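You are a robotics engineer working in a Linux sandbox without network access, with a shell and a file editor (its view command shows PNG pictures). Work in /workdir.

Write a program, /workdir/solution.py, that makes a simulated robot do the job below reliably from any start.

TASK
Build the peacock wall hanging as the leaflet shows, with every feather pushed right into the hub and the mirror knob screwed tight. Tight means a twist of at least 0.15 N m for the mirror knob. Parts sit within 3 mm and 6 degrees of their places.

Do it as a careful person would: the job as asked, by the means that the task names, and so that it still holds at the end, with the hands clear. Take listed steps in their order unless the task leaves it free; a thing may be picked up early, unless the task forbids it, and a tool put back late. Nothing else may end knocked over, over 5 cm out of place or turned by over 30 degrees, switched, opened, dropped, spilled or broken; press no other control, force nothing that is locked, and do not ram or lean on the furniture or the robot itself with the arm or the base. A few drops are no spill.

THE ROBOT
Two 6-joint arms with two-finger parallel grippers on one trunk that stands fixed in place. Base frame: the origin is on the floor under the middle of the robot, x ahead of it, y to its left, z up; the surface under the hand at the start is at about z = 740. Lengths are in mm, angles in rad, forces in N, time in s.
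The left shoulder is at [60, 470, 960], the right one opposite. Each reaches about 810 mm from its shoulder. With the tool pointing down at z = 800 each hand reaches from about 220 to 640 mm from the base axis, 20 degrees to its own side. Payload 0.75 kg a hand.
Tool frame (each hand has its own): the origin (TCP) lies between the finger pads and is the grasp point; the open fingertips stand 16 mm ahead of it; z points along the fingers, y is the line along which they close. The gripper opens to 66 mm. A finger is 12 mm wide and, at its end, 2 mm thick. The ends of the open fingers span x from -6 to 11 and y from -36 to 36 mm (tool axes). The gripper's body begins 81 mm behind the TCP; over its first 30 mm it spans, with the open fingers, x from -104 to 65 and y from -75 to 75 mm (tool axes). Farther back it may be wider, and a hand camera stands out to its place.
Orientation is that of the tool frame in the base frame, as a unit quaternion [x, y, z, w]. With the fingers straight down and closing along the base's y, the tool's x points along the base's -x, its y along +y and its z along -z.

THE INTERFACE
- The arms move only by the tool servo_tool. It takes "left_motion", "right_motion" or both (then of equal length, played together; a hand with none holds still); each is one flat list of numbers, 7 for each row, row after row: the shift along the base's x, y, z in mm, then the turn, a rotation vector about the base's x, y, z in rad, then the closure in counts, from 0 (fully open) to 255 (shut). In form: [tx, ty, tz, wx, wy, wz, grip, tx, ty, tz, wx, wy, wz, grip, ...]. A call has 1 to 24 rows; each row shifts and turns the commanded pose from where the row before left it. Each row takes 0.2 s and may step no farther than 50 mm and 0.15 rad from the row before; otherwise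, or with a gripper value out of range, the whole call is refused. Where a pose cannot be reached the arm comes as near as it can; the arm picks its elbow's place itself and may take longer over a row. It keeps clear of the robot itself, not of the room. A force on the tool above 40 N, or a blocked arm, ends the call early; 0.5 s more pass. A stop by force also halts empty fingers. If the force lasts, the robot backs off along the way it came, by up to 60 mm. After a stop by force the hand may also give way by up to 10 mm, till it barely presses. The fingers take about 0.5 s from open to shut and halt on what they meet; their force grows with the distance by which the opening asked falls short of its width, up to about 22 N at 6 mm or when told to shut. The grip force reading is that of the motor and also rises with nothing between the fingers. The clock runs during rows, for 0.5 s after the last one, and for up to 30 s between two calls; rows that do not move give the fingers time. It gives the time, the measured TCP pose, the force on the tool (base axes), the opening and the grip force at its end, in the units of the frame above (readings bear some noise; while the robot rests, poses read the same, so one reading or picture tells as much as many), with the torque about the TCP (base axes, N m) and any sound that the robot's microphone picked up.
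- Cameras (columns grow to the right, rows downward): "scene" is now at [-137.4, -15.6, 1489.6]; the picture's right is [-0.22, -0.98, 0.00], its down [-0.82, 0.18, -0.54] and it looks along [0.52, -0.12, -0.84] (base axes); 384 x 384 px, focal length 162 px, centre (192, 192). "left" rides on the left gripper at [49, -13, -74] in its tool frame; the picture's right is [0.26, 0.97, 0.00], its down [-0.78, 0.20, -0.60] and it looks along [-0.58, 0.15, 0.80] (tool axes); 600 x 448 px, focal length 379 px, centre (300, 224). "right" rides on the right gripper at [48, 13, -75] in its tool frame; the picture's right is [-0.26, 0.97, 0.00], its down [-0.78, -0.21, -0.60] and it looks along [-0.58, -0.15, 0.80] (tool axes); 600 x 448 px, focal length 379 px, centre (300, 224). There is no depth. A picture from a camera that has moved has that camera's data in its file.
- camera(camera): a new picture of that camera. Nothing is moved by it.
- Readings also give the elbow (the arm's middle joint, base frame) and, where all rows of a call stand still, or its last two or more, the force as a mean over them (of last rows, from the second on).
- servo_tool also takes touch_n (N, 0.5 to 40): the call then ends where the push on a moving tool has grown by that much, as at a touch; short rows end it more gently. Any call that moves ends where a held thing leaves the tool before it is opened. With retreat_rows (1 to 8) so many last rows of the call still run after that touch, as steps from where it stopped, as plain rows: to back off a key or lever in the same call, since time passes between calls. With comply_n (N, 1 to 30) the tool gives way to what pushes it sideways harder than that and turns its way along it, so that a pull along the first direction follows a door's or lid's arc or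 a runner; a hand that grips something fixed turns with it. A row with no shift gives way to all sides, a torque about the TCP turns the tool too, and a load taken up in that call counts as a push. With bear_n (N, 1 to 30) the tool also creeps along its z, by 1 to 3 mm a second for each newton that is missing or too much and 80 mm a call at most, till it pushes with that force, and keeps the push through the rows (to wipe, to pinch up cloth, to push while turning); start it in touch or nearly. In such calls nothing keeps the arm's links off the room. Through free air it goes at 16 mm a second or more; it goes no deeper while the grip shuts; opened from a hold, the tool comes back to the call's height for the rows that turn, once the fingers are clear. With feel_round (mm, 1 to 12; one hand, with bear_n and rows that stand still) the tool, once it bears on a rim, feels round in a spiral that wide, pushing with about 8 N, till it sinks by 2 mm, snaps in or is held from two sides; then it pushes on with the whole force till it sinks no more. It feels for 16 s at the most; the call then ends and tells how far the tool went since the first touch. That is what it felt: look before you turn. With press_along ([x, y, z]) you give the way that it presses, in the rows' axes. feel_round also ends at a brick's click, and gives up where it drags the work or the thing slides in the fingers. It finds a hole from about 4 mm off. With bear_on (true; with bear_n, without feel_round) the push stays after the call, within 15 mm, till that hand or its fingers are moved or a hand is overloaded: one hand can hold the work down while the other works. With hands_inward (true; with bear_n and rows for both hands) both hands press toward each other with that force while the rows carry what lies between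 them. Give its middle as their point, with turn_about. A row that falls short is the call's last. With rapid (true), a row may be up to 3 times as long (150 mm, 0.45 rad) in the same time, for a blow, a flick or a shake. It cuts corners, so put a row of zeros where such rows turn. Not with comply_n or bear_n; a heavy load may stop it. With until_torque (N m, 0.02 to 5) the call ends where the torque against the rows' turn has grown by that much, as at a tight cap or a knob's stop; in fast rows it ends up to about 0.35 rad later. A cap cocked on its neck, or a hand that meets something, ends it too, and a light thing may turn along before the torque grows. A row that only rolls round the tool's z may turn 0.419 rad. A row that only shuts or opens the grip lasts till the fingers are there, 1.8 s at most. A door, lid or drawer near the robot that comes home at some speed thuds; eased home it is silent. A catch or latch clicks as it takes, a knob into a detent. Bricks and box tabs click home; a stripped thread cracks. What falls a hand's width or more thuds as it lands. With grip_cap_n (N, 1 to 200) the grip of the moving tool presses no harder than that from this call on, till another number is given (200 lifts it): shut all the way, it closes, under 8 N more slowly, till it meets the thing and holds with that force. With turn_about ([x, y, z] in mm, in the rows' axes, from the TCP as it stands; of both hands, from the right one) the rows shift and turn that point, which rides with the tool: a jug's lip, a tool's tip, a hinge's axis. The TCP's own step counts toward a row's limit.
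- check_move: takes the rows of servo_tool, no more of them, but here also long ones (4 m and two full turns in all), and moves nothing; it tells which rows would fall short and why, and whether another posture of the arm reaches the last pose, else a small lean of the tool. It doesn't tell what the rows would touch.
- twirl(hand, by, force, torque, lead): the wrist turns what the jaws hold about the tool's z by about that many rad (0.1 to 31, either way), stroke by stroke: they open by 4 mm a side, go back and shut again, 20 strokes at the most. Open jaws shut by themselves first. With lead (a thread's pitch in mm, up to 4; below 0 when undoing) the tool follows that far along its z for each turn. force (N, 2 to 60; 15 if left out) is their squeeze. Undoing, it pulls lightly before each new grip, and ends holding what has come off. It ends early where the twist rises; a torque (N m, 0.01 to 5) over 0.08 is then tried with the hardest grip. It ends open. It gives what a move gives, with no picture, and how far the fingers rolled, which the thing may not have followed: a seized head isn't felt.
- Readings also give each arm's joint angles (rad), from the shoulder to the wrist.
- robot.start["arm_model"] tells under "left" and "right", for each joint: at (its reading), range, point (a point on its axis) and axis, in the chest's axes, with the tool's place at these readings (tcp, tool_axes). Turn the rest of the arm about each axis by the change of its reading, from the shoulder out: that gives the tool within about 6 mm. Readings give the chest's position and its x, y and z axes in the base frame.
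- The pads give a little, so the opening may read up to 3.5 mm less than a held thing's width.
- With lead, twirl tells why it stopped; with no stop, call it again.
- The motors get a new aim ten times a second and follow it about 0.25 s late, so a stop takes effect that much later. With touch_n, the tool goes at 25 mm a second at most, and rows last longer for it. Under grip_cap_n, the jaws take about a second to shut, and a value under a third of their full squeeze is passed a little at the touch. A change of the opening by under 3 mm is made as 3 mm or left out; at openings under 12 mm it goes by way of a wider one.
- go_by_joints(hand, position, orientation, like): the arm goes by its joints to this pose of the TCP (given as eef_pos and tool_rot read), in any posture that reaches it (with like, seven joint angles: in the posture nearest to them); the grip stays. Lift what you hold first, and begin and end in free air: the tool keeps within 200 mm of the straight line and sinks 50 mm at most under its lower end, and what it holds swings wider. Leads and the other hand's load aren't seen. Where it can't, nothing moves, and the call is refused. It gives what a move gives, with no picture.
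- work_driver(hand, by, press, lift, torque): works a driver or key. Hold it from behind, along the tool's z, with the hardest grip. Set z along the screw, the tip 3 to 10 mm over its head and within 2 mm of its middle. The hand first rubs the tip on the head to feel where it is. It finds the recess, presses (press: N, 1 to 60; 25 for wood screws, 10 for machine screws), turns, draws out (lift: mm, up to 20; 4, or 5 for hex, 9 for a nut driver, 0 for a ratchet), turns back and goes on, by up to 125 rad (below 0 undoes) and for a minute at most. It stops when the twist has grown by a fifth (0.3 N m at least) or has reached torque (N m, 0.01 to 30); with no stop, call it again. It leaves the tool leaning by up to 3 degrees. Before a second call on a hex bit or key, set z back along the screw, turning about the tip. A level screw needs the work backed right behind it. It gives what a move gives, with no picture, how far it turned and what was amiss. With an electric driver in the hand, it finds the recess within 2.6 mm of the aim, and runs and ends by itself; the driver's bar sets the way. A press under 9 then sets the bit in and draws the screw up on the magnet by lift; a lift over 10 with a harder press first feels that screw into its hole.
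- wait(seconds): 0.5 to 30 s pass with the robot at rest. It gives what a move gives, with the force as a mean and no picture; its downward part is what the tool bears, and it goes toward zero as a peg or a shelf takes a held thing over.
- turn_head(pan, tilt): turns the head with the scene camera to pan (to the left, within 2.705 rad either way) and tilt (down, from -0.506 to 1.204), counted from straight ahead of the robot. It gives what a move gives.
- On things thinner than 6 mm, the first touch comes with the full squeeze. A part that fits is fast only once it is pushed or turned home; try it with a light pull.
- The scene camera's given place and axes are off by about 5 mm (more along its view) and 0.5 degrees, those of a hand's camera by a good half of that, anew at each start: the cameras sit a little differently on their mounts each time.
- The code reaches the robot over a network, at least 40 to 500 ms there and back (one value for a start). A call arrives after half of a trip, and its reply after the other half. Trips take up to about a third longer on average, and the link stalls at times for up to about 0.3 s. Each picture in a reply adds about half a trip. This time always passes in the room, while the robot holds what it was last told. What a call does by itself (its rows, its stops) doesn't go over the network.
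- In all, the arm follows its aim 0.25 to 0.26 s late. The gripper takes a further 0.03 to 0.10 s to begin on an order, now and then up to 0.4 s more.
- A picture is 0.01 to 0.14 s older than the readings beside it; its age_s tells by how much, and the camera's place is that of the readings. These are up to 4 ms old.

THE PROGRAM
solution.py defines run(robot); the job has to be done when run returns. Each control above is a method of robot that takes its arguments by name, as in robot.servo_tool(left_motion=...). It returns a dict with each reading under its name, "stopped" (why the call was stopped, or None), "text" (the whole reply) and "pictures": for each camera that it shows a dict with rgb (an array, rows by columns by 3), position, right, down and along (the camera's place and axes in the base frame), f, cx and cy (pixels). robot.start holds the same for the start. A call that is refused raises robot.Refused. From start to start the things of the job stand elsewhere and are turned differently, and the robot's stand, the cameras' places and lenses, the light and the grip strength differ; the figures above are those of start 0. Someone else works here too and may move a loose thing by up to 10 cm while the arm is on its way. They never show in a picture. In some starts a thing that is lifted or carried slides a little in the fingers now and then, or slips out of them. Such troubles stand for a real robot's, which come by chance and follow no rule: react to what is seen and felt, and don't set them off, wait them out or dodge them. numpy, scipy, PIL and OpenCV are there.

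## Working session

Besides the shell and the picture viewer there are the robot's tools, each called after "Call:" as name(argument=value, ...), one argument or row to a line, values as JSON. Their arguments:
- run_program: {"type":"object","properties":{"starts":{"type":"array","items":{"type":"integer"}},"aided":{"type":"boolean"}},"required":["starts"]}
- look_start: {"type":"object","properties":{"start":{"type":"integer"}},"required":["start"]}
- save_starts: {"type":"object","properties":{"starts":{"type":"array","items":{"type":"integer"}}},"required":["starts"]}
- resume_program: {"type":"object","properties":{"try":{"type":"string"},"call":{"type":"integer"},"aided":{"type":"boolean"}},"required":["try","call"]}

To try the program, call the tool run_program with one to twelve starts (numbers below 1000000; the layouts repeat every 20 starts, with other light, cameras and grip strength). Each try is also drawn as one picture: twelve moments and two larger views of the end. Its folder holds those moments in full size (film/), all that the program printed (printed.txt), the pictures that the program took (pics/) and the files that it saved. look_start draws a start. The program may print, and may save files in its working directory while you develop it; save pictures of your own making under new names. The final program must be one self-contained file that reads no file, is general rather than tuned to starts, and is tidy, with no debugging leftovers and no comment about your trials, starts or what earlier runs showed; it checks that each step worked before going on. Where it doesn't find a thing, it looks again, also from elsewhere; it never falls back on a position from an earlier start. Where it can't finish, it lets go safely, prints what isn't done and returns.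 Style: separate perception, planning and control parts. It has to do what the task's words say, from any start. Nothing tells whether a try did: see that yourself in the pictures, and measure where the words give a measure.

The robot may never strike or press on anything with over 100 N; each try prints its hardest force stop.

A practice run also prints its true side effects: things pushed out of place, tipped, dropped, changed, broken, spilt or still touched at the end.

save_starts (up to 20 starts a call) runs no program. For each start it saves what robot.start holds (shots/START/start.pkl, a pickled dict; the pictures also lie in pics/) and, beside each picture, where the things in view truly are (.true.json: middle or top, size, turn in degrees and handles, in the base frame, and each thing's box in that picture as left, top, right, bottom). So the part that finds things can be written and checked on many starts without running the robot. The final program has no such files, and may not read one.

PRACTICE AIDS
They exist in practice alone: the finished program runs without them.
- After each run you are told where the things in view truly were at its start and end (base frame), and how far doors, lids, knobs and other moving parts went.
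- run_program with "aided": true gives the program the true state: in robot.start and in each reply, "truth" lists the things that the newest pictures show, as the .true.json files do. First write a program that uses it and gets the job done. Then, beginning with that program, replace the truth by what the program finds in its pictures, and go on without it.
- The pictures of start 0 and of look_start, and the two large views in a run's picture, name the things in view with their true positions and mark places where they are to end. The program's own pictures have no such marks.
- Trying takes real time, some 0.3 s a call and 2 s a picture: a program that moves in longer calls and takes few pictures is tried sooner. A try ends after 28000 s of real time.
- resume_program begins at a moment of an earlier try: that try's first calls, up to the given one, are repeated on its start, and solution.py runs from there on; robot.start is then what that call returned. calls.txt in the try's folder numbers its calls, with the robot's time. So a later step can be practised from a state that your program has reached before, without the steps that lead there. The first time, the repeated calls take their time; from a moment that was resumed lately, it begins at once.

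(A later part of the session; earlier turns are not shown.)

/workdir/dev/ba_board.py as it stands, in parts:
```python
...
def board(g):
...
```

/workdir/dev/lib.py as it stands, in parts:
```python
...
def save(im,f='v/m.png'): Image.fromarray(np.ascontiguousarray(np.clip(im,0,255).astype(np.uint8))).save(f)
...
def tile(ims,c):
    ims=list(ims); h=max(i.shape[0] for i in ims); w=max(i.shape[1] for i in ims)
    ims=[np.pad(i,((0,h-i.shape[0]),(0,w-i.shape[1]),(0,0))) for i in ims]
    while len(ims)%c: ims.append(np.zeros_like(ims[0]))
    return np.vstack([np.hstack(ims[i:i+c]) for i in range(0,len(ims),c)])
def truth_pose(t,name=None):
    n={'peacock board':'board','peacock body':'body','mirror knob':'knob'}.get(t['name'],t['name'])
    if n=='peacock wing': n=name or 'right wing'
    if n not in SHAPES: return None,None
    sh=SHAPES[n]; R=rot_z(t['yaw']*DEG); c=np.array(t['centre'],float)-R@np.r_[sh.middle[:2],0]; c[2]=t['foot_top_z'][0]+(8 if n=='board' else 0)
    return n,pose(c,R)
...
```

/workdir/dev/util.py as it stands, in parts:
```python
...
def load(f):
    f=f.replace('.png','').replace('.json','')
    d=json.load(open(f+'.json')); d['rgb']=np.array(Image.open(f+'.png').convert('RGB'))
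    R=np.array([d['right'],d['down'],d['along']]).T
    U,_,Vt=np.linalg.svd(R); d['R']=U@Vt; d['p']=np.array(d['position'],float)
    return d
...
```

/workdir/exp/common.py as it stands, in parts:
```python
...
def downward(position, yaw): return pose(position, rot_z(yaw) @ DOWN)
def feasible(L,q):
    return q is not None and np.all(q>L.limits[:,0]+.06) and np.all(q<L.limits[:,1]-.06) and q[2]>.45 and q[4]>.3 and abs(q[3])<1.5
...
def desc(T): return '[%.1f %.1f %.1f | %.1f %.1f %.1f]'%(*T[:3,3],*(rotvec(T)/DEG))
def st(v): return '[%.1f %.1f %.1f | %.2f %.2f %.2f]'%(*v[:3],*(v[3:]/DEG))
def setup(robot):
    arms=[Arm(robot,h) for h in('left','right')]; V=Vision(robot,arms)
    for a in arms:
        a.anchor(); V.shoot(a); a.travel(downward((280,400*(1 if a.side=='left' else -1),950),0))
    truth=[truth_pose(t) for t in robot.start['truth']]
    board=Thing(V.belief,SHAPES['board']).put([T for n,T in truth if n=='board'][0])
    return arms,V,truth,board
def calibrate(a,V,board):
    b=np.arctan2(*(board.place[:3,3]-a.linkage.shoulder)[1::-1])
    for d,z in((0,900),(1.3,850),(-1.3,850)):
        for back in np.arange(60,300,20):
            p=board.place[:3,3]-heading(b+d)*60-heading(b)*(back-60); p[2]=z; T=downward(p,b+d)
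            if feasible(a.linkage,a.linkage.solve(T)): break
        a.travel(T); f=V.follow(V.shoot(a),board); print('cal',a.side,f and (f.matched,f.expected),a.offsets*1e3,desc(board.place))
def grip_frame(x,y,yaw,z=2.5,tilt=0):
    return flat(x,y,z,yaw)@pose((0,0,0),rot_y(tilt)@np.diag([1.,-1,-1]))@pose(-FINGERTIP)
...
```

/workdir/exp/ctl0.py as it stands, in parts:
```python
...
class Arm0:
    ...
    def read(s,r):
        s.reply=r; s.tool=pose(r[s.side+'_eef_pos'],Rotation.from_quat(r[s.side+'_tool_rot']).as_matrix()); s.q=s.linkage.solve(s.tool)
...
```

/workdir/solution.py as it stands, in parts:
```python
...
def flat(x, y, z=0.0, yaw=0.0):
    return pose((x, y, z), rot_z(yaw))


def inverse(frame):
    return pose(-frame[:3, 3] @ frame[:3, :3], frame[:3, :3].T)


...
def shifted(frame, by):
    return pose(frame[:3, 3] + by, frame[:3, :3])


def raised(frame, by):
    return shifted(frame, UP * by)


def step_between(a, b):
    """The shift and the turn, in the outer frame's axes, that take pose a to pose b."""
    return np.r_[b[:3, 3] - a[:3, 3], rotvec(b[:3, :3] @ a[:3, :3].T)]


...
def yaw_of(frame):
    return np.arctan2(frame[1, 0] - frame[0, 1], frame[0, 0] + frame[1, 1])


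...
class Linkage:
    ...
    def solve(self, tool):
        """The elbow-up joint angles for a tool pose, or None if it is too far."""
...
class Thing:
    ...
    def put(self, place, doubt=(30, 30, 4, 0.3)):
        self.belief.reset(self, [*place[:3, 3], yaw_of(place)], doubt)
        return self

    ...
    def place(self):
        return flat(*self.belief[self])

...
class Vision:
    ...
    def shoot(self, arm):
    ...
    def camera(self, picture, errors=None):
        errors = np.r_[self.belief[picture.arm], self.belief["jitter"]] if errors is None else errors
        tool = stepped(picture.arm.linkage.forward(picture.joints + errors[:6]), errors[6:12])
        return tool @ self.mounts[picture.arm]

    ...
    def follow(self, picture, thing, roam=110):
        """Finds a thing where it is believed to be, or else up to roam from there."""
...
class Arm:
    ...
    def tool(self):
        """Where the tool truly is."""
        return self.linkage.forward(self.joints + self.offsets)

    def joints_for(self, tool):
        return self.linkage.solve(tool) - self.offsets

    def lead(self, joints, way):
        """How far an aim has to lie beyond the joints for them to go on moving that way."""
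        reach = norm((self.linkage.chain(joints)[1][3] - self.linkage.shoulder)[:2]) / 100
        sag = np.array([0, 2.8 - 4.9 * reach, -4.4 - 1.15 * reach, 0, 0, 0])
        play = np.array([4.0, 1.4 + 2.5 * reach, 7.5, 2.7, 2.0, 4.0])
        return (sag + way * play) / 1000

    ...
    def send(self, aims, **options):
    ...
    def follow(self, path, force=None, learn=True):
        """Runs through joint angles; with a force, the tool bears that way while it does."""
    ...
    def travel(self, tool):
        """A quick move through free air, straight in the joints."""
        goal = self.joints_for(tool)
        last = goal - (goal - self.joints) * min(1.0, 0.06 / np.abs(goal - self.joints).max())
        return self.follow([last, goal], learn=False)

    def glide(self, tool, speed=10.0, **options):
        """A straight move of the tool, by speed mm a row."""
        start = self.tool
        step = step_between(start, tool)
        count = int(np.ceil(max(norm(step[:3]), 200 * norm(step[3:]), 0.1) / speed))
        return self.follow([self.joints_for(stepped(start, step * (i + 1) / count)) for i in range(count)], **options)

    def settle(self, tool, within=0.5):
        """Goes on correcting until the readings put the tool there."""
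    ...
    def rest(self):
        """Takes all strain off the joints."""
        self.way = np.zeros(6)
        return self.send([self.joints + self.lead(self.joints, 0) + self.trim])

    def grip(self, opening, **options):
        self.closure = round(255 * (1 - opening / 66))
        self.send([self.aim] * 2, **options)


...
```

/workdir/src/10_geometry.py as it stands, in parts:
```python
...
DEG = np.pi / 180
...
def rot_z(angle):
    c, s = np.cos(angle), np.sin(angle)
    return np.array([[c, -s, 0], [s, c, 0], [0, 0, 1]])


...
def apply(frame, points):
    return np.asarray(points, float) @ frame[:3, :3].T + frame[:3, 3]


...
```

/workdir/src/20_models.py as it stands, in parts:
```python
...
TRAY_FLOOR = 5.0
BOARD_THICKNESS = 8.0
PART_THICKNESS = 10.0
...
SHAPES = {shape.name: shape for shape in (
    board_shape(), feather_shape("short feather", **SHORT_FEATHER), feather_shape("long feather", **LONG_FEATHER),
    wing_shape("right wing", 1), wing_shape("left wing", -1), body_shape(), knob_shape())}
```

```bash
cd /workdir && cat src/50_control.py exp/common.py exp/c.py dev/lib.py dev/mont.py; ls src
```

```text
# ======================================================================================
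# Control
# ======================================================================================

class Arm:
    """One arm. Its soft joints sag and stick, so every aim leads the wanted angles by that much."""
    STIFFNESS = np.array([80.0, 100.0, 120.0, 30.0, 30.0, 17.0]) * 1000

    def __init__(self, robot, side):
        self.robot, self.side, self.linkage = robot, side, Linkage(robot.start, side)
        self.offsets = np.zeros(6)
        self.closure = 0
        self.note(robot.start)
        self.aim, self.way, self.trim = self.joints, np.zeros(6), np.zeros(6)

    def note(self, reply):
        self.reply = reply
        self.opening = reply[self.side + "_gripper_width"]
        read = pose(reply[self.side + "_eef_pos"], Rotation.from_quat(reply[self.side + "_tool_rot"]).as_matrix())
        self.joints, solved = joints_of(reply[self.side + "_joint angles"]), self.linkage.solve(read)
        if solved is not None and np.abs(solved - self.joints).max() < 0.02:
            self.joints = (self.joints + solved) / 2

    @property
    def tool(self):
        """Where the tool truly is."""
        return self.linkage.forward(self.joints + self.offsets)

    def joints_for(self, tool):
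        return self.linkage.solve(tool) - self.offsets

    def lead(self, joints, way):
        """How far an aim has to lie beyond the joints for them to go on moving that way."""
        reach = norm((self.linkage.chain(joints)[1][3] - self.linkage.shoulder)[:2]) / 100
        sag = np.array([0, 2.8 - 4.9 * reach, -4.4 - 1.15 * reach, 0, 0, 0])
        play = np.array([4.0, 1.4 + 2.5 * reach, 7.5, 2.7, 2.0, 4.0])
        return (sag + way * play) / 1000

    def anchor(self):
        """Makes sure of where the robot is aiming, after something else than rows has moved it."""
        aim = self.joints + self.lead(self.joints, 0)
        tool = self.linkage.forward(aim)
        self.note(self.robot.go_by_joints(hand=self.side, position=tool[:3, 3].tolist(),
                                          orientation=Rotation.from_matrix(tool[:3, :3]).as_quat().tolist(),
                                          like=np.insert(aim, 2, 0).tolist()))
        self.aim, self.way, self.trim = aim, np.zeros(6), np.zeros(6)

    def rows_to(self, aim):
        count = 1
        while True:
            tools = [self.linkage.forward(joints) for joints in np.linspace(self.aim, aim, count + 1)]
            steps = [step_between(a, b) for a, b in zip(tools, tools[1:])]
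            if all(norm(step[:3]) < 48 and norm(step[3:]) < 0.145 for step in steps):
                self.aim = aim
                return [[*step, self.closure] for step in steps]
            count += 1

    def send(self, aims, **options):
        rows = [row for aim in aims for row in self.rows_to(aim)]
        for first in range(0, len(rows), 24):
            motion = np.ravel(rows[first:first + 24]).tolist()
            self.note(self.robot.servo_tool(**{self.side + "_motion": motion}, **options))
            if self.reply["stopped"] or "out of reach" in self.reply["text"]:
                print("STOP", self.reply["stopped"], self.reply["text"][:200])
                return False
        return True

    def follow(self, path, force=None, learn=True):
        """Runs through joint angles; with a force, the tool bears that way while it does."""
        aims, last = [], self.joints
        for joints in path:
            self.way = np.where(np.abs(joints - last) > 0.0004, np.sign(joints - last), self.way)
            aims.append(joints + self.lead(joints, self.way) + self.trim + self.strain(joints, force))
            last = joints
        done = self.send(aims + aims[-1:])
        if done and learn and force is None:
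            self.trim += np.clip(path[-1] - self.joints, -0.01, 0.01)
        return done

    def strain(self, joints, force):
        return 0 if force is None else self.linkage.jacobian(joints + self.offsets)[:3].T @ force / self.STIFFNESS

    def travel(self, tool):
        """A quick move through free air, straight in the joints."""
        goal = self.joints_for(tool)
        last = goal - (goal - self.joints) * min(1.0, 0.06 / np.abs(goal - self.joints).max())
        return self.follow([last, goal], learn=False)

    def glide(self, tool, speed=10.0, **options):
        """A straight move of the tool, by speed mm a row."""
        start = self.tool
        step = step_between(start, tool)
        count = int(np.ceil(max(norm(step[:3]), 200 * norm(step[3:]), 0.1) / speed))
        return self.follow([self.joints_for(stepped(start, step * (i + 1) / count)) for i in range(count)], **options)

    def settle(self, tool, within=0.5):
        """Goes on correcting until the readings put the tool there."""
        for _ in range(6):
            miss = step_between(self.tool, tool)
            if norm(miss[:3]) < within and norm(miss[3:]) < within / 70:
                return True
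            self.glide(tool)
        return False

    def push(self, force, rows=3):
        """Bears with a force from where the tool stands."""
        strain = self.strain(self.joints, force)
        self.way = np.sign(strain)
        aim = self.joints + self.lead(self.joints, self.way) + self.trim + strain
        return self.send(list(np.linspace(self.aim, aim, rows + 1)[1:]) + [aim])

    def rest(self):
        """Takes all strain off the joints."""
        self.way = np.zeros(6)
        return self.send([self.joints + self.lead(self.joints, 0) + self.trim])

    def grip(self, opening, **options):
        self.closure = round(255 * (1 - opening / 66))
        self.send([self.aim] * 2, **options)


import pickle
from PIL import Image
np.set_printoptions(precision=2, suppress=True, linewidth=190)
DOWN = np.diag([-1.0, 1.0, -1.0])
def downward(position, yaw): return pose(position, rot_z(yaw) @ DOWN)
def feasible(L,q):
    return q is not None and np.all(q>L.limits[:,0]+.06) and np.all(q<L.limits[:,1]-.06) and q[2]>.45 and q[4]>.3 and abs(q[3])<1.5
def truth_pose(t,name=None):
    n={'peacock board':'board','peacock body':'body','mirror knob':'knob'}.get(t['name'],t['name'])
    if n=='peacock wing': n=name or 'right wing'
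    if n not in SHAPES: return None,None
    sh=SHAPES[n]; R=rot_z(t['yaw']*DEG); c=np.array(t['centre'],float)-R@np.r_[sh.middle[:2],0]; c[2]=t['foot_top_z'][0]+(8 if n=='board' else 0)
    return n,pose(c,R)
def desc(T): return '[%.1f %.1f %.1f | %.1f %.1f %.1f]'%(*T[:3,3],*(rotvec(T)/DEG))
def st(v): return '[%.1f %.1f %.1f | %.2f %.2f %.2f]'%(*v[:3],*(v[3:]/DEG))
def setup(robot):
    arms=[Arm(robot,h) for h in('left','right')]; V=Vision(robot,arms)
    for a in arms:
        a.anchor(); V.shoot(a); a.travel(downward((280,400*(1 if a.side=='left' else -1),950),0))
    truth=[truth_pose(t) for t in robot.start['truth']]
    board=Thing(V.belief,SHAPES['board']).put([T for n,T in truth if n=='board'][0])
    return arms,V,truth,board
def calibrate(a,V,board):
    b=np.arctan2(*(board.place[:3,3]-a.linkage.shoulder)[1::-1])
    for d,z in((0,900),(1.3,850),(-1.3,850)):
        for back in np.arange(60,300,20):
            p=board.place[:3,3]-heading(b+d)*60-heading(b)*(back-60); p[2]=z; T=downward(p,b+d)
            if feasible(a.linkage,a.linkage.solve(T)): break
        a.travel(T); f=V.follow(V.shoot(a),board); print('cal',a.side,f and (f.matched,f.expected),a.offsets*1e3,desc(board.place))
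def grip_frame(x,y,yaw,z=2.5,tilt=0):
    return flat(x,y,z,yaw)@pose((0,0,0),rot_y(tilt)@np.diag([1.,-1,-1]))@pose(-FINGERTIP)
def pick(a,V,thing,G,width):
    a.grip(66); T=thing.place@G
    a.travel(raised(a.tool,max(0,850-a.tool[2,3]))); a.travel(raised(T,85))
    a.glide(shifted(raised(T,40),T[:3,0]*12)); f=V.follow(V.shoot(a),thing); print('look',f and (f.matched,f.expected),desc(thing.place),a.offsets*1e3)
    a.closure=round(255*(1-(width+18)/66)); T=thing.place@G; a.glide(raised(T,14)); a.settle(raised(T,14),1); a.glide(T,5); a.settle(T,.7); print('at grasp',st(step_between(T,a.tool)))
    a.grip(0); a.grip(0); print('w',a.opening,st(step_between(T,a.tool))); held=inverse(a.tool)@thing.place
    a.glide(raised(T,30),6); a.glide(raised(T,80),20)
    H,f=V.in_hand(V.shoot(a),thing.shape,held); print('in hand',f.matched,f.expected,st(step_between(held,H)),'vs plan',st(step_between(inverse(G),H)))
    return H
def run(robot):
    (L,R),V,truth,board=setup(robot); calibrate(R,V,board)
    T=[T for n,T in truth if n=='short feather'][1]; sh=SHAPES['short feather']; fe=Thing(V.belief,sh).put(T)
    H=pick(R,V,fe,grip_frame(52,0,0),24); k=7
    def goal(r,z,pitch=0): return board.place@flat(0,0,0,slot_angle(k))@pose((r,0,z),rot_y(-pitch))@inverse(H)
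    R.travel(raised(goal(60,0),80)); R.glide(goal(60,35))
    for z in(12,None):
        p=V.shoot(R); H,f=V.in_hand(p,sh,H); g=V.follow(p,board); print('hover',f.matched,f.expected,g and(g.matched,g.expected),desc(board.place),desc(H))
        if z: R.glide(goal(57,z,.02)); print(R.settle(goal(57,z,.02)))
    def state(tag):
        rel=inverse(board.place@flat(0,0,0,slot_angle(k)))@R.tool@H; print(tag,desc(rel),R.reply['right_ft_force'],R.opening)
    def seen(tag):
        nonlocal H
        board.stirred(); p=V.shoot(R); H,f=V.in_hand(p,sh,H); g=V.follow(p,board); print('   seen',f.matched,g and(g.matched,g.expected),desc(board.place),desc(H)); state('   ')
    R.glide(goal(55,2,.02),4); R.settle(goal(55,2,.02),.4); state('low')
    R.glide(goal(55,0,.02),2,force=-UP*1.0); state('down'); seen('')
    for r in(48,42,36,32):
        R.glide(goal(r,0,.01),2,force=-UP*1.0); state('in %d'%r)
    seen('')
    e=-heading(yaw_of(board.place)+slot_angle(k))
    for F in(2,4,7):
        R.push(e*F-UP); state('push %d'%F); seen('')
    R.rest(); R.grip(40); R.glide(raised(R.tool,50)); R.grip(66); board.stirred(); p=V.shoot(R); V.follow(p,board); print(desc(board.place))
    f=V.fit_lying(p,sh,board.place@flat(0,0,0,slot_angle(k))@pose((36,0,0)),6); print(f.matched,desc(inverse(board.place@flat(0,0,0,slot_angle(k)))@V.camera(p)@f.frame))
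import pickle,sys,json,glob,time
from PIL import Image
for _f in sorted(glob.glob('src/*.py')): exec(compile(open(_f).read(),_f,'exec'))
np.set_printoptions(precision=2, suppress=True, linewidth=190)
def loadpic(f):
    f=f.replace('.png','').replace('.json','')
    d=json.load(open(f+'.json')); d['rgb']=np.array(Image.open(f+'.png').convert('RGB')); return d
def save(im,f='v/m.png'): Image.fromarray(np.ascontiguousarray(np.clip(im,0,255).astype(np.uint8))).save(f)
def start_of(s): return pickle.load(open(f'shots/{s}/start.pkl','rb'))
def draw(pic,items,s=1,mask=True):
    im=pic.rgb.copy()
    if mask:
        e=cv2.morphologyEx(pic.blocked,cv2.MORPH_GRADIENT,np.ones((2,2)))>0; im[e]=(0,255,255)
    im=cv2.resize(im,None,fx=s,fy=s,interpolation=cv2.INTER_CUBIC).clip(0,255).astype(np.uint8)
    for shape,frame in items:
        e=visible_edges(pic,shape,frame)
        for uv in pic.project(apply(frame,e['point'])): cv2.circle(im,tuple((uv*s*16-8).astype(int)),int(10+4*s),(255,0,255),-1,cv2.LINE_AA,4)
    return im
def tile(ims,c):
    ims=list(ims); h=max(i.shape[0] for i in ims); w=max(i.shape[1] for i in ims)
    ims=[np.pad(i,((0,h-i.shape[0]),(0,w-i.shape[1]),(0,0))) for i in ims]
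    while len(ims)%c: ims.append(np.zeros_like(ims[0]))
    return np.vstack([np.hstack(ims[i:i+c]) for i in range(0,len(ims),c)])
def truth_pose(t,name=None):
    n={'peacock board':'board','peacock body':'body','mirror knob':'knob'}.get(t['name'],t['name'])
    if n=='peacock wing': n=name or 'right wing'
    if n not in SHAPES: return None,None
    sh=SHAPES[n]; R=rot_z(t['yaw']*DEG); c=np.array(t['centre'],float)-R@np.r_[sh.middle[:2],0]; c[2]=t['foot_top_z'][0]+(8 if n=='board' else 0)
    return n,pose(c,R)
def mounts(S,h):
    pic=Picture(S['pictures'][h]); m=S['arm_model'][h]
    T=pose(S[h+'_eef_pos'],nearest_rotation(np.array(m['tool_axes']).T)); M=inverse(T)@pic.read_pose
    f=Fit(pic,fingertip_shape(66),lambda x:inverse(stepped(M,x)),np.diag([3,3,3,.004,.004,.004])**2*9,reaches=(36,28,20,12,8,5,3,2.5))
    return M,inverse(f.frame)
def blockf(pic,Mt,w):
    for sd in(1,-1): pic.block(apply(inverse(Mt),finger_corners(w,sd)))
import sys
from PIL import Image, ImageDraw
def mont(files,out,cols=3,scale=1.0,rot=0,crop=None):
    ims=[Image.open(f).convert('RGB') for f in files]
    if crop: ims=[i.crop(crop) for i in ims]
    if rot: ims=[i.rotate(rot) for i in ims]
    ims=[i.resize((int(i.width*scale),int(i.height*scale)),Image.LANCZOS) for i in ims]
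    w=max(i.width for i in ims);h=max(i.height for i in ims)
    cols=min(cols,len(ims))
    W=Image.new('RGB',(w*cols,h*((len(ims)+cols-1)//cols)))
    for k,i in enumerate(ims):
        ImageDraw.Draw(i).text((3,3),files[k].split('/')[-1],fill=(255,0,0))
        W.paste(i,(w*(k%cols),h*(k//cols)))
    W.save(out)
if __name__=='__main__':
    import argparse
    a=argparse.ArgumentParser(); a.add_argument('f',nargs='+'); a.add_argument('-o',default='v/m.png'); a.add_argument('-c',type=int,default=3); a.add_argument('-s',type=float,default=1); a.add_argument('-r',type=int,default=0); a.add_argument('--crop',type=int,nargs=4)
    a=a.parse_args(); mont(a.f,a.o,a.c,a.s,a.r,a.crop)
10_geometry.py
20_models.py
30_perception.py
50_control.py
```

```bash
cd /workdir && ls runs/011_start0 runs/011_start0/pics | head -60; cat runs/011_start0/printed.txt; ls runs
```

```text
runs/011_start0:
calls.txt
film
film.png
pics
printed.txt
solution.py

runs/011_start0/pics:
000_left.json
000_left.png
000_right.json
000_right.png
000_scene.json
000_scene.png
002_left.json
002_left.png
005_right.json
005_right.png
009_right.json
009_right.png
012_right.json
012_right.png
015_right.json
015_right.png
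022_right.json
022_right.png
031_right.json
031_right.png
036_right.json
036_right.png
046_right.json
046_right.png
056_right.json
056_right.png
063_right.json
063_right.png
065_right.json
065_right.png
067_right.json
067_right.png
070_right.json
070_right.png
076_right.json
076_right.png
cal right (235, 327) [  1.77   1.68   0.74 -42.3  -22.51  -1.56] [422.3 -126.7 748.8 | 0.0 0.0 8.1]
cal right (232, 342) [  1.76   2.29  -1.58 -41.8  -23.83   8.95] [423.2 -126.2 749.3 | 0.0 0.0 7.4]
cal right (293, 325) [  2.74   2.25  -3.97 -40.13 -19.13   1.93] [422.4 -126.3 749.9 | 0.0 0.0 7.7]
look (108, 115) [273.4 -326.0 744.9 | 0.0 0.0 -0.8] [  3.34   2.18  -3.92 -40.1  -19.03   1.89]
at grasp [-0.4 0.1 0.4 | -0.11 -0.01 0.15]
w 22.7 [-0.2 0.4 0.1 | 0.05 -0.24 0.05]
in hand 98 109 [0.4 0.0 -0.1 | 0.13 0.21 -0.63] vs plan [0.5 0.4 -0.2 | 0.08 -0.03 -0.58]
hover 97 109 (60, 77) [422.1 -126.1 749.6 | 0.0 0.0 7.8] [-48.1 4.6 18.4 | 179.8 -8.3 0.0]
False
hover 94 110 (57, 67) [422.2 -126.0 749.9 | 0.0 0.0 7.8] [-48.1 4.8 18.2 | 179.8 -8.5 0.2]
low [54.7 1.0 0.7 | 0.2 -0.9 0.1] [0.6, 1.5, 2.1] 22.4
down [54.7 1.1 -1.4 | 0.2 -1.5 -0.2] [-3.6, -5.4, 4.7] 22.4
   seen 90 (49, 54) [422.7 -126.4 750.0 | 0.0 0.0 7.7] [-48.1 5.2 16.6 | -179.7 9.2 -2.6]
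    [55.2 0.5 0.1 | 0.4 0.0 0.3] [-3.6, -5.4, 4.7] 22.4
in 48 [54.5 -0.6 -0.8 | 0.5 -0.8 0.5] [-8.1, -6.8, 6.6] 22.4
in 42 [51.8 -2.6 -0.9 | 0.1 -1.1 0.6] [-6.9, -3.9, 6.5] 22.4
in 36 [51.5 -2.7 -1.5 | 0.2 -1.3 1.0] [-9.9, -4.3, 7.4] 22.4
in 32 [51.5 -2.9 -1.7 | 0.4 -1.4 1.2] [-12.1, -6.6, 8.6] 22.4
   seen 90 (49, 54) [422.6 -125.9 750.1 | 0.0 0.0 7.7] [-48.0 5.1 15.1 | 179.5 -9.1 4.6]
    [51.4 -2.3 -0.1 | 0.2 -0.1 1.1] [-12.1, -6.6, 8.6] 22.4
push 2 [51.1 -2.3 -0.0 | 0.3 -0.1 1.1] [-0.6, 2.3, 10.9] 22.4
   seen 90 (49, 54) [422.8 -126.1 750.2 | 0.0 0.0 7.7] [-48.0 5.1 15.0 | 179.5 -9.0 4.8]
    [51.4 -2.3 0.1 | 0.2 -0.0 1.1] [-0.6, 2.3, 10.9] 22.4
push 4 [50.6 -2.9 0.4 | 0.3 0.2 1.3] [-10.6, -7.3, 6.6] 22.4
   seen 91 (49, 54) [423.6 -125.6 750.2 | 0.0 0.0 7.7] [-47.9 5.0 15.3 | 179.6 -8.9 4.2]
    [51.2 -2.2 0.1 | 0.4 -0.2 1.2] [-10.6, -7.3, 6.6] 22.4
push 7 [28.4 -0.0 1.5 | -0.2 1.3 0.1] [-5.7, -5.3, 2.5] 22.4
   seen 86 (49, 50) [426.7 -125.8 749.9 | 0.0 0.0 8.0] [-47.3 5.8 15.4 | -179.6 10.3 -3.5]
    [31.8 -0.1 1.2 | -0.1 0.9 0.7] [-5.7, -5.3, 2.5] 22.4
[425.6 -125.4 750.0 | 0.0 0.0 8.3]
104 [32.1 0.6 -0.6 | 0.0 -0.0 -0.3]
002_start1
003_start0
004_start0
005_start0
006_start0
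007_start0
008_start0
008_start11
008_start2
009_start0
009_start2
010_start0
010_start2
011_start0
```

View /workdir/start0/pics/000_scene.png

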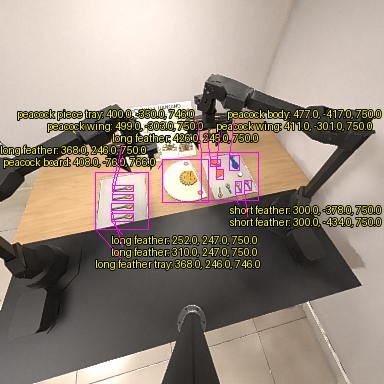

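```bash
cd /workdir && python3 dev/mont.py runs/011_start0/pics/0{46,56,63,76}_right.png -c 2 -s 1 -o v/m.png; cat runs/011_start0/calls.txt | cut -c1-120 | sed -n '1,12p;45,80p'
```

```text
1 0.8 s go_by_joints
2 1.0 s camera
3 3.7 s servo_tool
4 4.5 s go_by_joints
5 4.7 s camera
6 7.0 s servo_tool
7 9.3 s servo_tool
8 9.4 s camera
9 12.4 s servo_tool
10 12.5 s camera
11 17.5 s servo_tool
12 17.7 s camera
45 63.5 s servo_tool
46 63.6 s camera
47 65.4 s servo_tool
48 67.6 s servo_tool
49 70.1 s servo_tool
50 72.9 s servo_tool
51 73.1 s camera
52 74.7 s servo_tool
53 74.8 s camera
54 76.4 s servo_tool
55 76.5 s camera
56 78.1 s servo_tool
57 78.2 s camera
58 79.2 s servo_tool
59 80.5 s servo_tool
60 82.3 s servo_tool
61 83.6 s servo_tool
62 83.7 s camera
```

View /workdir/v/m.png

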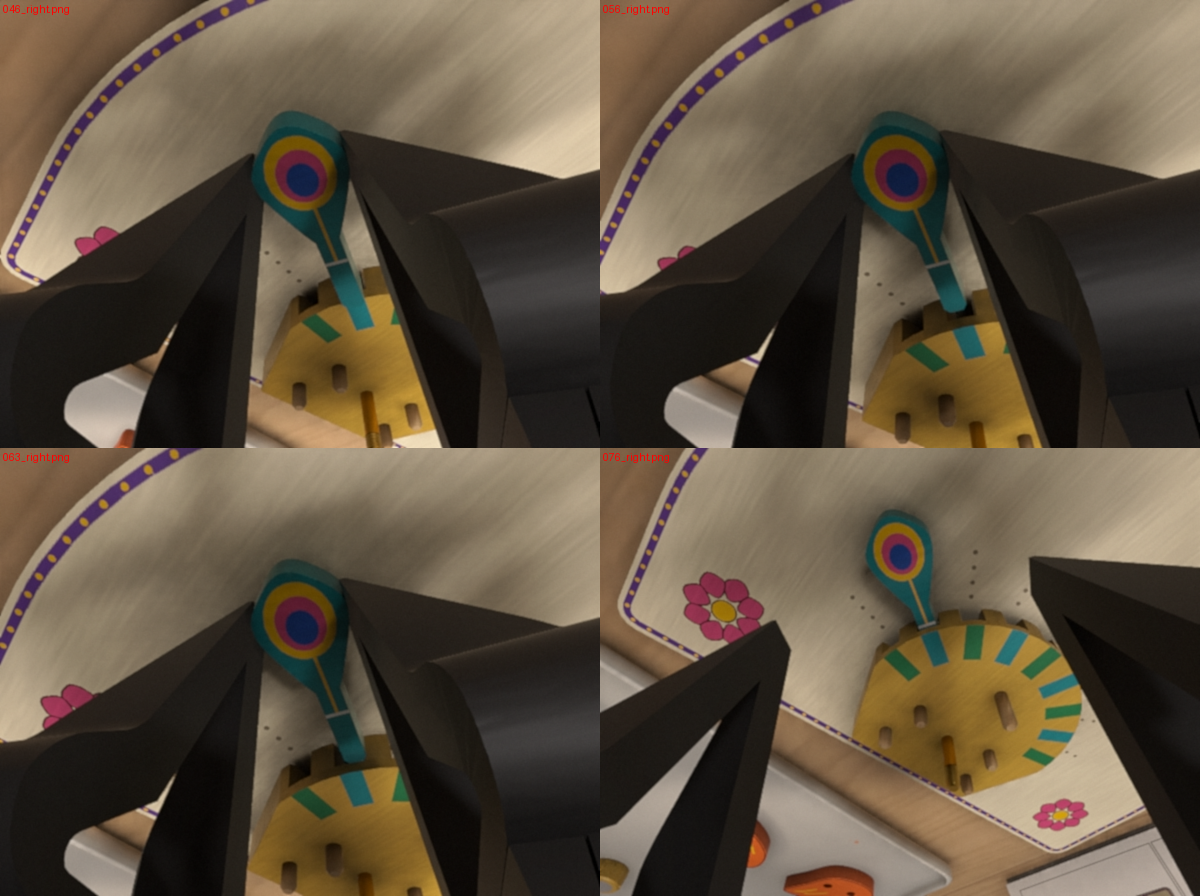

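View /workdir/runs/011_start0/film.png

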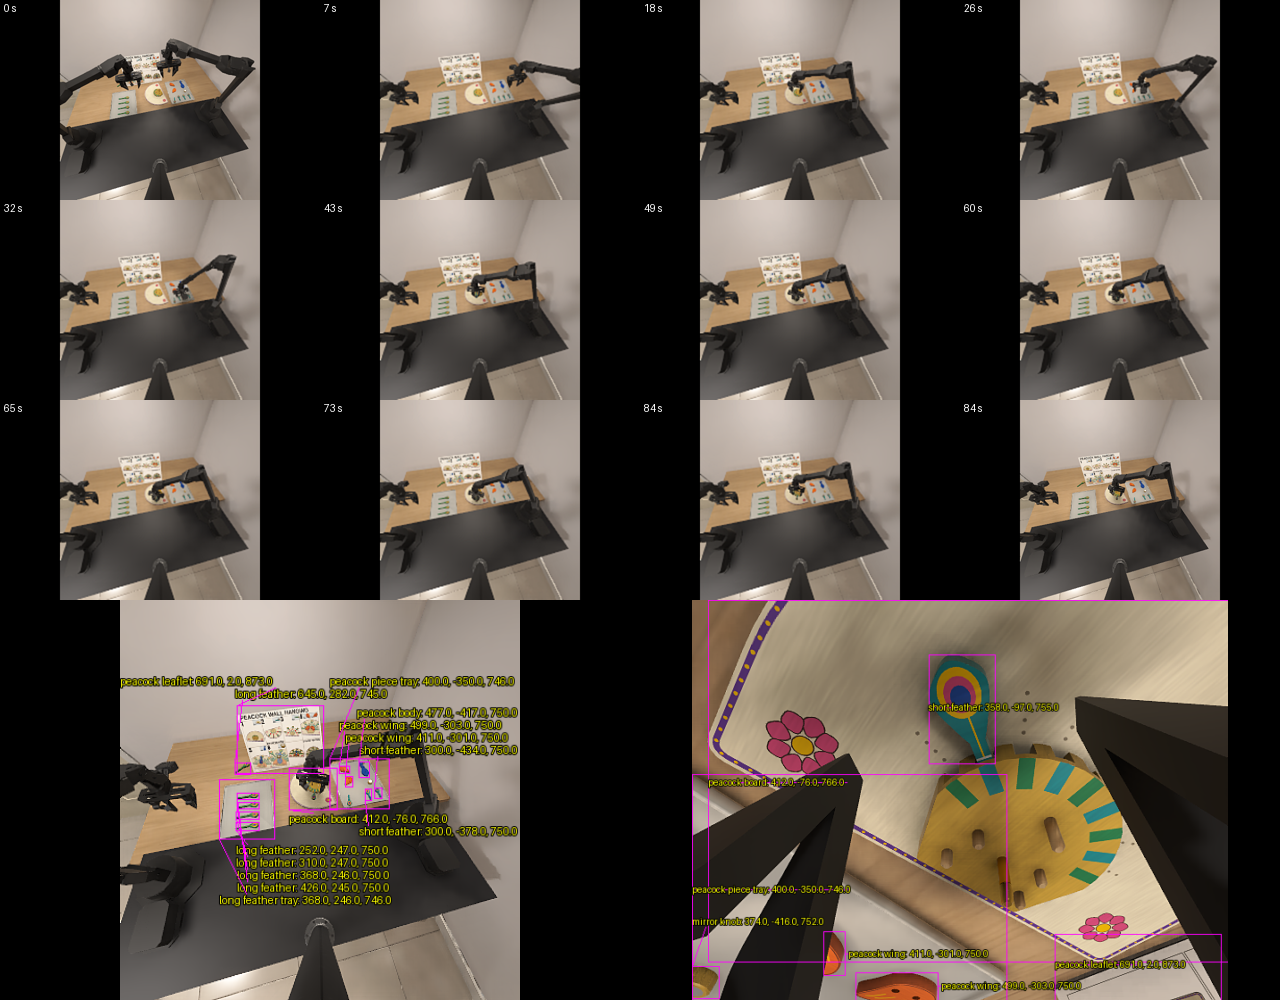

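```bash
cd /workdir && cat > dev/lay.py <<'E'
exec(open('dev/lib.py').read())
def truths(s):
    out={}
    for f in sorted(glob.glob(f'shots/{s}/pics/*.true.json')):
        d=json.load(open(f)); d=d if isinstance(d,list) else d.get('things',d)
        for t in d: out[(t['name'],tuple(np.round(t['centre'])))]=t
    return list(out.values())
if __name__=='__main__':
    print(truths(0)[0]); ims=[]
    for s in range(20):
        im=np.full((230,340,3),255,np.uint8); k=.27
        P=lambda p:(int(170-p[1]*k),int(245-p[0]*k))
        for sy in(470,-470):
            cv2.circle(im,P((60,sy)),int(590*k),(150,200,255),1,cv2.LINE_AA)
        for t in truths(s):
            n,T=truth_pose(t)
            if n:
                cv2.polylines(im,[np.array([P(p) for p in apply(T,np.c_[SHAPES[n].outline,0*SHAPES[n].outline[:,0]])])],True,(0,0,0),1,cv2.LINE_AA)
                if n=='board': cv2.circle(im,P(T[:3,3]),int(52*k),(200,150,0),1)
            else:
                sz=np.array(t['size'][:2])/2; c=np.array([[1,1],[1,-1],[-1,-1],[-1,1]])*sz@rot_z(t['yaw']*DEG)[:2,:2].T+t['centre'][:2]
                cv2.polylines(im,[np.array([P(p) for p in c])],True,(255,0,0),1,cv2.LINE_AA)
        cv2.putText(im,str(s),(4,16),0,.55,(0,0,255),2); ims.append(im)
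    save(tile(ims,4))
E
python3 dev/lay.py
```

```text
{'name': 'peacock board', 'centre': [408.0, -76.0, 766.0], 'size': [296.0, 206.0, 53.0], 'yaw': 9.0, 'tilt': 0, 'foot_top_z': [740.0, 793.0], 'box': [162, 159, 208, 202]}
```

View /workdir/v/m.png

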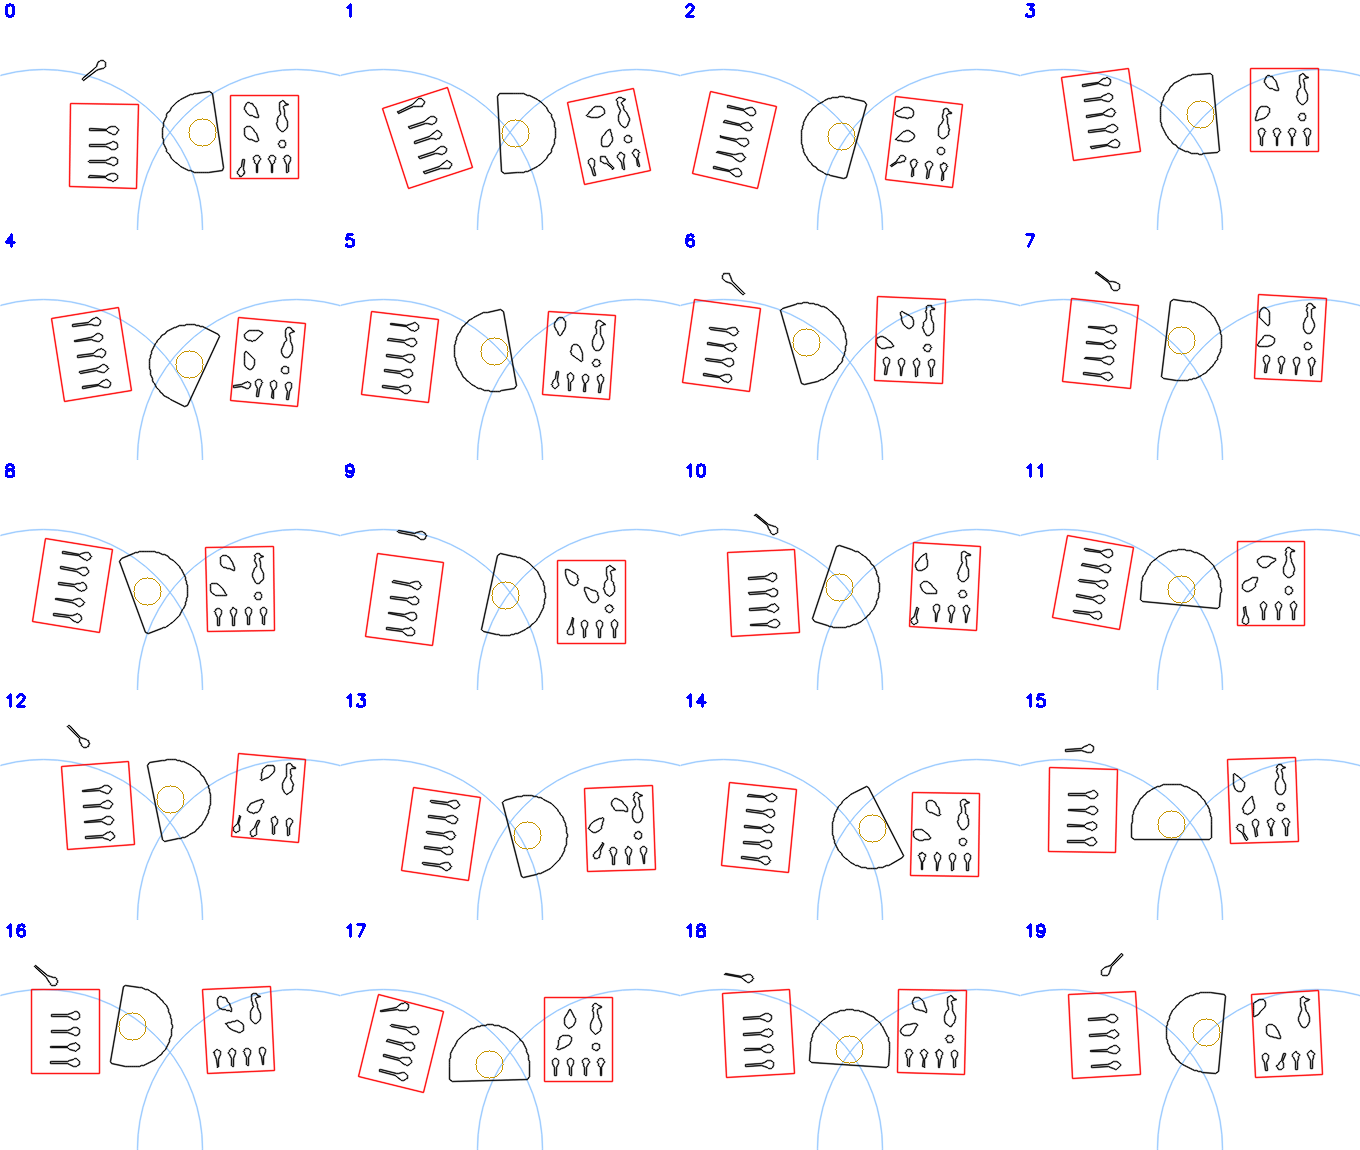

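```bash
cd /workdir && sed -i 's/BOARD_THICKNESS = 8.0/BOARD_THICKNESS = 10.0/' src/20_models.py && sed -i "s/(8 if n=='board' else 0)/(10 if n=='board' else 0)/" exp/common.py dev/lib.py && cat > exp/d.py <<'E'
def run(robot):
    (L,R),V,truth,board=setup(robot); calibrate(R,V,board); a=R
    rng=np.random.default_rng(1); log=[]
    T0=downward((330,-20,830),.8); a.travel(T0); a.glide(T0)
    def rec(tag,goal): log.append((tag,goal.copy(),a.aim.copy(),a.way.copy(),a.joints.copy(),a.trim.copy()))
    for trial in range(10):
        T=shifted(T0,rng.uniform(-10,10,3)); g=a.joints_for(T); a.glide(T,5); rec('first',g)
        for it in range(4):
            if trial%2: a.glide(T); rec('old',g)
            else:
                e=g-a.joints; big=np.abs(e)>np.array([.5,.5,.7,2,1.5,3])*1e-3
                way=np.where(big,np.sign(e),a.way)
                aim=a.aim+big*e*.8+a.lead(g,way)-a.lead(g,a.way); a.way=way
                a.send([(aim+a.aim)/2,aim,aim]); rec('new',g)
    pickle.dump(log,open('log.pkl','wb'))
    # drag by the pins
    G=grip_frame(0,5,0,z=18); 
    for G in (grip_frame(0,5,0,z=18),grip_frame(0,5,np.pi,z=18)):
        q=a.linkage.solve(board.place@G); print('q',q)
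        if feasible(a.linkage,q) and abs(q[5])<1.7: break
    T=board.place@G; a.travel(raised(T,70)); V.follow(V.shoot(a),board); T=board.place@G
    a.glide(raised(T,35)); a.settle(raised(T,35),1); a.glide(T,6); a.grip(0); print('w',a.opening,st(step_between(T,a.tool)))
    held=inverse(a.tool)@board.place; z=board.place[2,3]
    goal=flat(350,-10,z,yaw_of(board.place)+.9); print('from',desc(board.place),'to',desc(goal))
    a.glide(goal@inverse(held),10,learn=False); print(desc(a.tool@held),a.opening,a.reply['text'][-300:]); 
    a.glide(goal@inverse(held),10,learn=False); print(desc(a.tool@held),a.opening)
    board.put(flat(*(a.tool@held)[:2,3],z,yaw_of(a.tool@held)),(10,10,1,.2)); a.rest(); a.grip(66); a.glide(raised(a.tool,70)); f=V.follow(V.shoot(a),board); print(f and f.matched,desc(board.place))
    a.travel(downward((250,-100,950),np.pi)); robot.camera(camera='right'); robot.camera(camera='scene')
E
cat src/*.py exp/common.py exp/d.py > solution.py
```

```text
(no output)
```

Call:
run_program(
  starts=[0,2],
  aided=true,
)

```text
start 0: the program ran to its end; ended at 110 s after 79 calls; force stops 0; side effects: none; picture: runs/012_start0/film.png
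truly, at the start (base frame, mm): peacock board middle [408.0, -76.0, 766.0], turned 9.0 degrees; long feather middle [252.0, 247.0, 750.0], turned -91.0 degrees; short feather middle [286.0, -267.0, 750.0], turned 167.0 degrees; long feather middle [310.0, 247.0, 750.0], turned -91.0 degrees; short feather middle [300.0, -322.0, 750.0], turned 0.0 degrees; long feather middle [368.0, 246.0, 750.0], turned -91.0 degrees; short feather middle [300.0, -378.0, 750.0], turned 0.0 degrees; long feather middle [426.0, 245.0, 750.0], turned -91.0 degrees; short feather middle [300.0, -434.0, 750.0], turned 0.0 degrees; long feather middle [645.0, 282.0, 745.0], turned -51.0 degrees; peacock wing middle [411.0, -301.0, 750.0], turned -90.0 degrees; peacock wing middle [499.0, -303.0, 750.0], turned -90.0 degrees; peacock body middle [477.0, -417.0, 750.0], turned -90.0 degrees; mirror knob middle [374.0, -416.0, 752.0], turned -90.0 degrees; long feather tray middle [368.0, 246.0, 746.0], turned -91.0 degrees; peacock piece tray middle [400.0, -350.0, 746.0], turned -90.0 degrees
truly, at the end (base frame, mm): peacock board middle [413.0, -88.0, 766.0], turned 14.0 degrees; long feather middle [252.0, 247.0, 750.0], turned -91.0 degrees; long feather middle [310.0, 247.0, 750.0], turned -91.0 degrees; long feather middle [368.0, 246.0, 750.0], turned -91.0 degrees; short feather middle [300.0, -378.0, 750.0], turned 0.0 degrees; long feather middle [426.0, 245.0, 750.0], turned -91.0 degrees; short feather middle [300.0, -434.0, 750.0], turned 0.0 degrees; long feather middle [645.0, 282.0, 745.0], turned -51.0 degrees; peacock wing middle [411.0, -301.0, 750.0], turned -90.0 degrees; peacock body middle [477.0, -417.0, 750.0], turned -90.0 degrees; long feather tray middle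 [368.0, 246.0, 746.0], turned -91.0 degrees; peacock piece tray middle [400.0, -350.0, 746.0], turned -90.0 degrees; peacock leaflet middle [691.0, 2.0, 873.0], turned -90.0 degrees
cal right (238, 326) [  1.82  -0.52  -1.3  -41.09 -19.51  -1.64] [422.4 -126.9 750.2 | 0.0 0.0 8.0]
cal right (235, 342) [  1.3    1.19  -4.59 -40.8  -20.58  -0.58] [423.2 -126.0 750.6 | 0.0 0.0 7.9]
cal right (291, 319) [  1.33   1.35  -5.91 -39.66 -17.45  -1.34] [423.0 -126.1 750.7 | 0.0 0.0 7.9]
q [ 0.77  0.74  1.39  0.    1.02 -2.51]
q [0.76 0.75 1.36 0.   1.03 0.62]
w 39.6 [-1.2 0.8 0.8 | -0.09 0.26 0.21]
from [422.9 -126.1 750.9 | 0.0 0.0 8.0] to [350.0 -10.0 750.9 | 0.0 0.0 59.5]
STOP stopped in row 9 (right hand): the held thing left the tool; the commanded pose is now the measured one time: 94.3
left_eef_pos: [279.4, 402.5, 949.2]
left_tool_rot: [-0.001, 1.0, 0.0, 0.001]
left_ft_force: [0.4, 0.5, 0.4]
left_wrist_torque: [-0.02, -0.01, 0.01]
left_gripper_width: 66.0
left_gripper_for
[394.8 -80.8 750.0 | -0.4 0.0 30.1] 5.5 
right joints allow a turn about the tool's z of: [2.618, -3.316]
chest position: [-0.1, -0.0, 959.7]
chest axes: [[1.0, 0.0, 0.0], [0.0, 1.0, 0.0], [0.0, 0.0, 1.0]]
head pan, tilt: [-0.22, 1.004]
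stopped in row 9 (right hand): the held thing left the tool; the commanded pose is now the measured one
[394.7 -85.5 749.1 | -0.8 0.2 29.4] 5.5
None [394.7 -85.5 750.9 | 0.0 0.0 29.4]

start 2: the program crashed; ended at 79 s after 64 calls; force stops 0; side effects: none; picture: runs/012_start2/film.png
truly, at the start (base frame, mm): peacock board middle [412.0, 76.0, 766.0], turned -15.0 degrees; long feather middle [276.0, 454.0, 750.0], turned -103.0 degrees; short feather middle [309.0, -177.0, 750.0], turned -56.0 degrees; long feather middle [333.0, 441.0, 750.0], turned -103.0 degrees; short feather middle [286.0, -234.0, 750.0], turned -7.0 degrees; long feather middle [389.0, 428.0, 750.0], turned -103.0 degrees; short feather middle [279.0, -290.0, 750.0], turned -7.0 degrees; long feather middle [446.0, 415.0, 750.0], turned -103.0 degrees; short feather middle [272.0, -345.0, 750.0], turned -7.0 degrees; long feather middle [502.0, 401.0, 750.0], turned -103.0 degrees; peacock wing middle [400.0, -206.0, 750.0], turned 151.0 degrees; peacock wing middle [488.0, -204.0, 750.0], turned 139.0 degrees; peacock body middle [449.0, -351.0, 750.0], turned -97.0 degrees; mirror knob middle [348.0, -337.0, 752.0], turned -97.0 degrees; peacock piece tray middle [382.0, -274.0, 746.0], turned -97.0 degrees; long feather tray middle [389.0, 428.0, 746.0], turned -103.0 degrees
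truly, at the end (base frame, mm): peacock board middle [412.0, 76.0, 766.0], turned -15.0 degrees; long feather middle [276.0, 454.0, 750.0], turned -103.0 degrees; short feather middle [309.0, -177.0, 750.0], turned -56.0 degrees; long feather middle [333.0, 441.0, 750.0], turned -103.0 degrees; short feather middle [286.0, -234.0, 750.0], turned -7.0 degrees; long feather middle [389.0, 428.0, 750.0], turned -103.0 degrees; short feather middle [279.0, -290.0, 750.0], turned -7.0 degrees; long feather middle [446.0, 415.0, 750.0], turned -103.0 degrees; short feather middle [272.0, -345.0, 750.0], turned -7.0 degrees; long feather middle [502.0, 401.0, 750.0], turned -103.0 degrees; peacock wing middle [400.0, -206.0, 750.0], turned 151.0 degrees; peacock wing middle [488.0, -204.0, 750.0], turned 139.0 degrees; peacock body middle [449.0, -351.0, 750.0], turned -97.0 degrees; long feather tray middle [389.0, 428.0, 746.0], turned -103.0 degrees; peacock piece tray middle [382.0, -274.0, 746.0], turned -97.0 degrees; peacock leaflet middle [741.0, 96.0, 873.0], turned -82.0 degrees
cal right (290, 339) [  1.28  -0.3   -1.46  -1.7  -25.18  -1.16] [406.2 31.5 750.3 | 0.0 0.0 -16.5]
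cal right (280, 335) [  1.04   1.38  -3.    -2.64 -26.72 -21.31] [406.0 32.6 750.1 | 0.0 0.0 -15.3]
cal right (213, 239) [  0.94  -0.41  -1.89  -0.33 -26.33 -24.54] [405.5 32.5 750.4 | 0.0 0.0 -15.2]
q None
q None
Traceback (most recent call last):
  File "solution.py", line 949, in run
    T=board.place@G; a.travel(raised(T,70)); V.follow(V.shoot(a),board); T=board.place@G
                     ~~~~~~~~^^^^^^^^^^^^^^
  File "solution.py", line 852, in travel
    goal = self.joints_for(tool)
  File "solution.py", line 797, in joints_for
    return self.linkage.solve(tool) - self.offsets
           ~~~~~~~~~~~~~~~~~~~~~~~~~^~~~~~~~~~~~~~
TypeError: unsupported operand type(s) for -: 'NoneType' and 'float'
```

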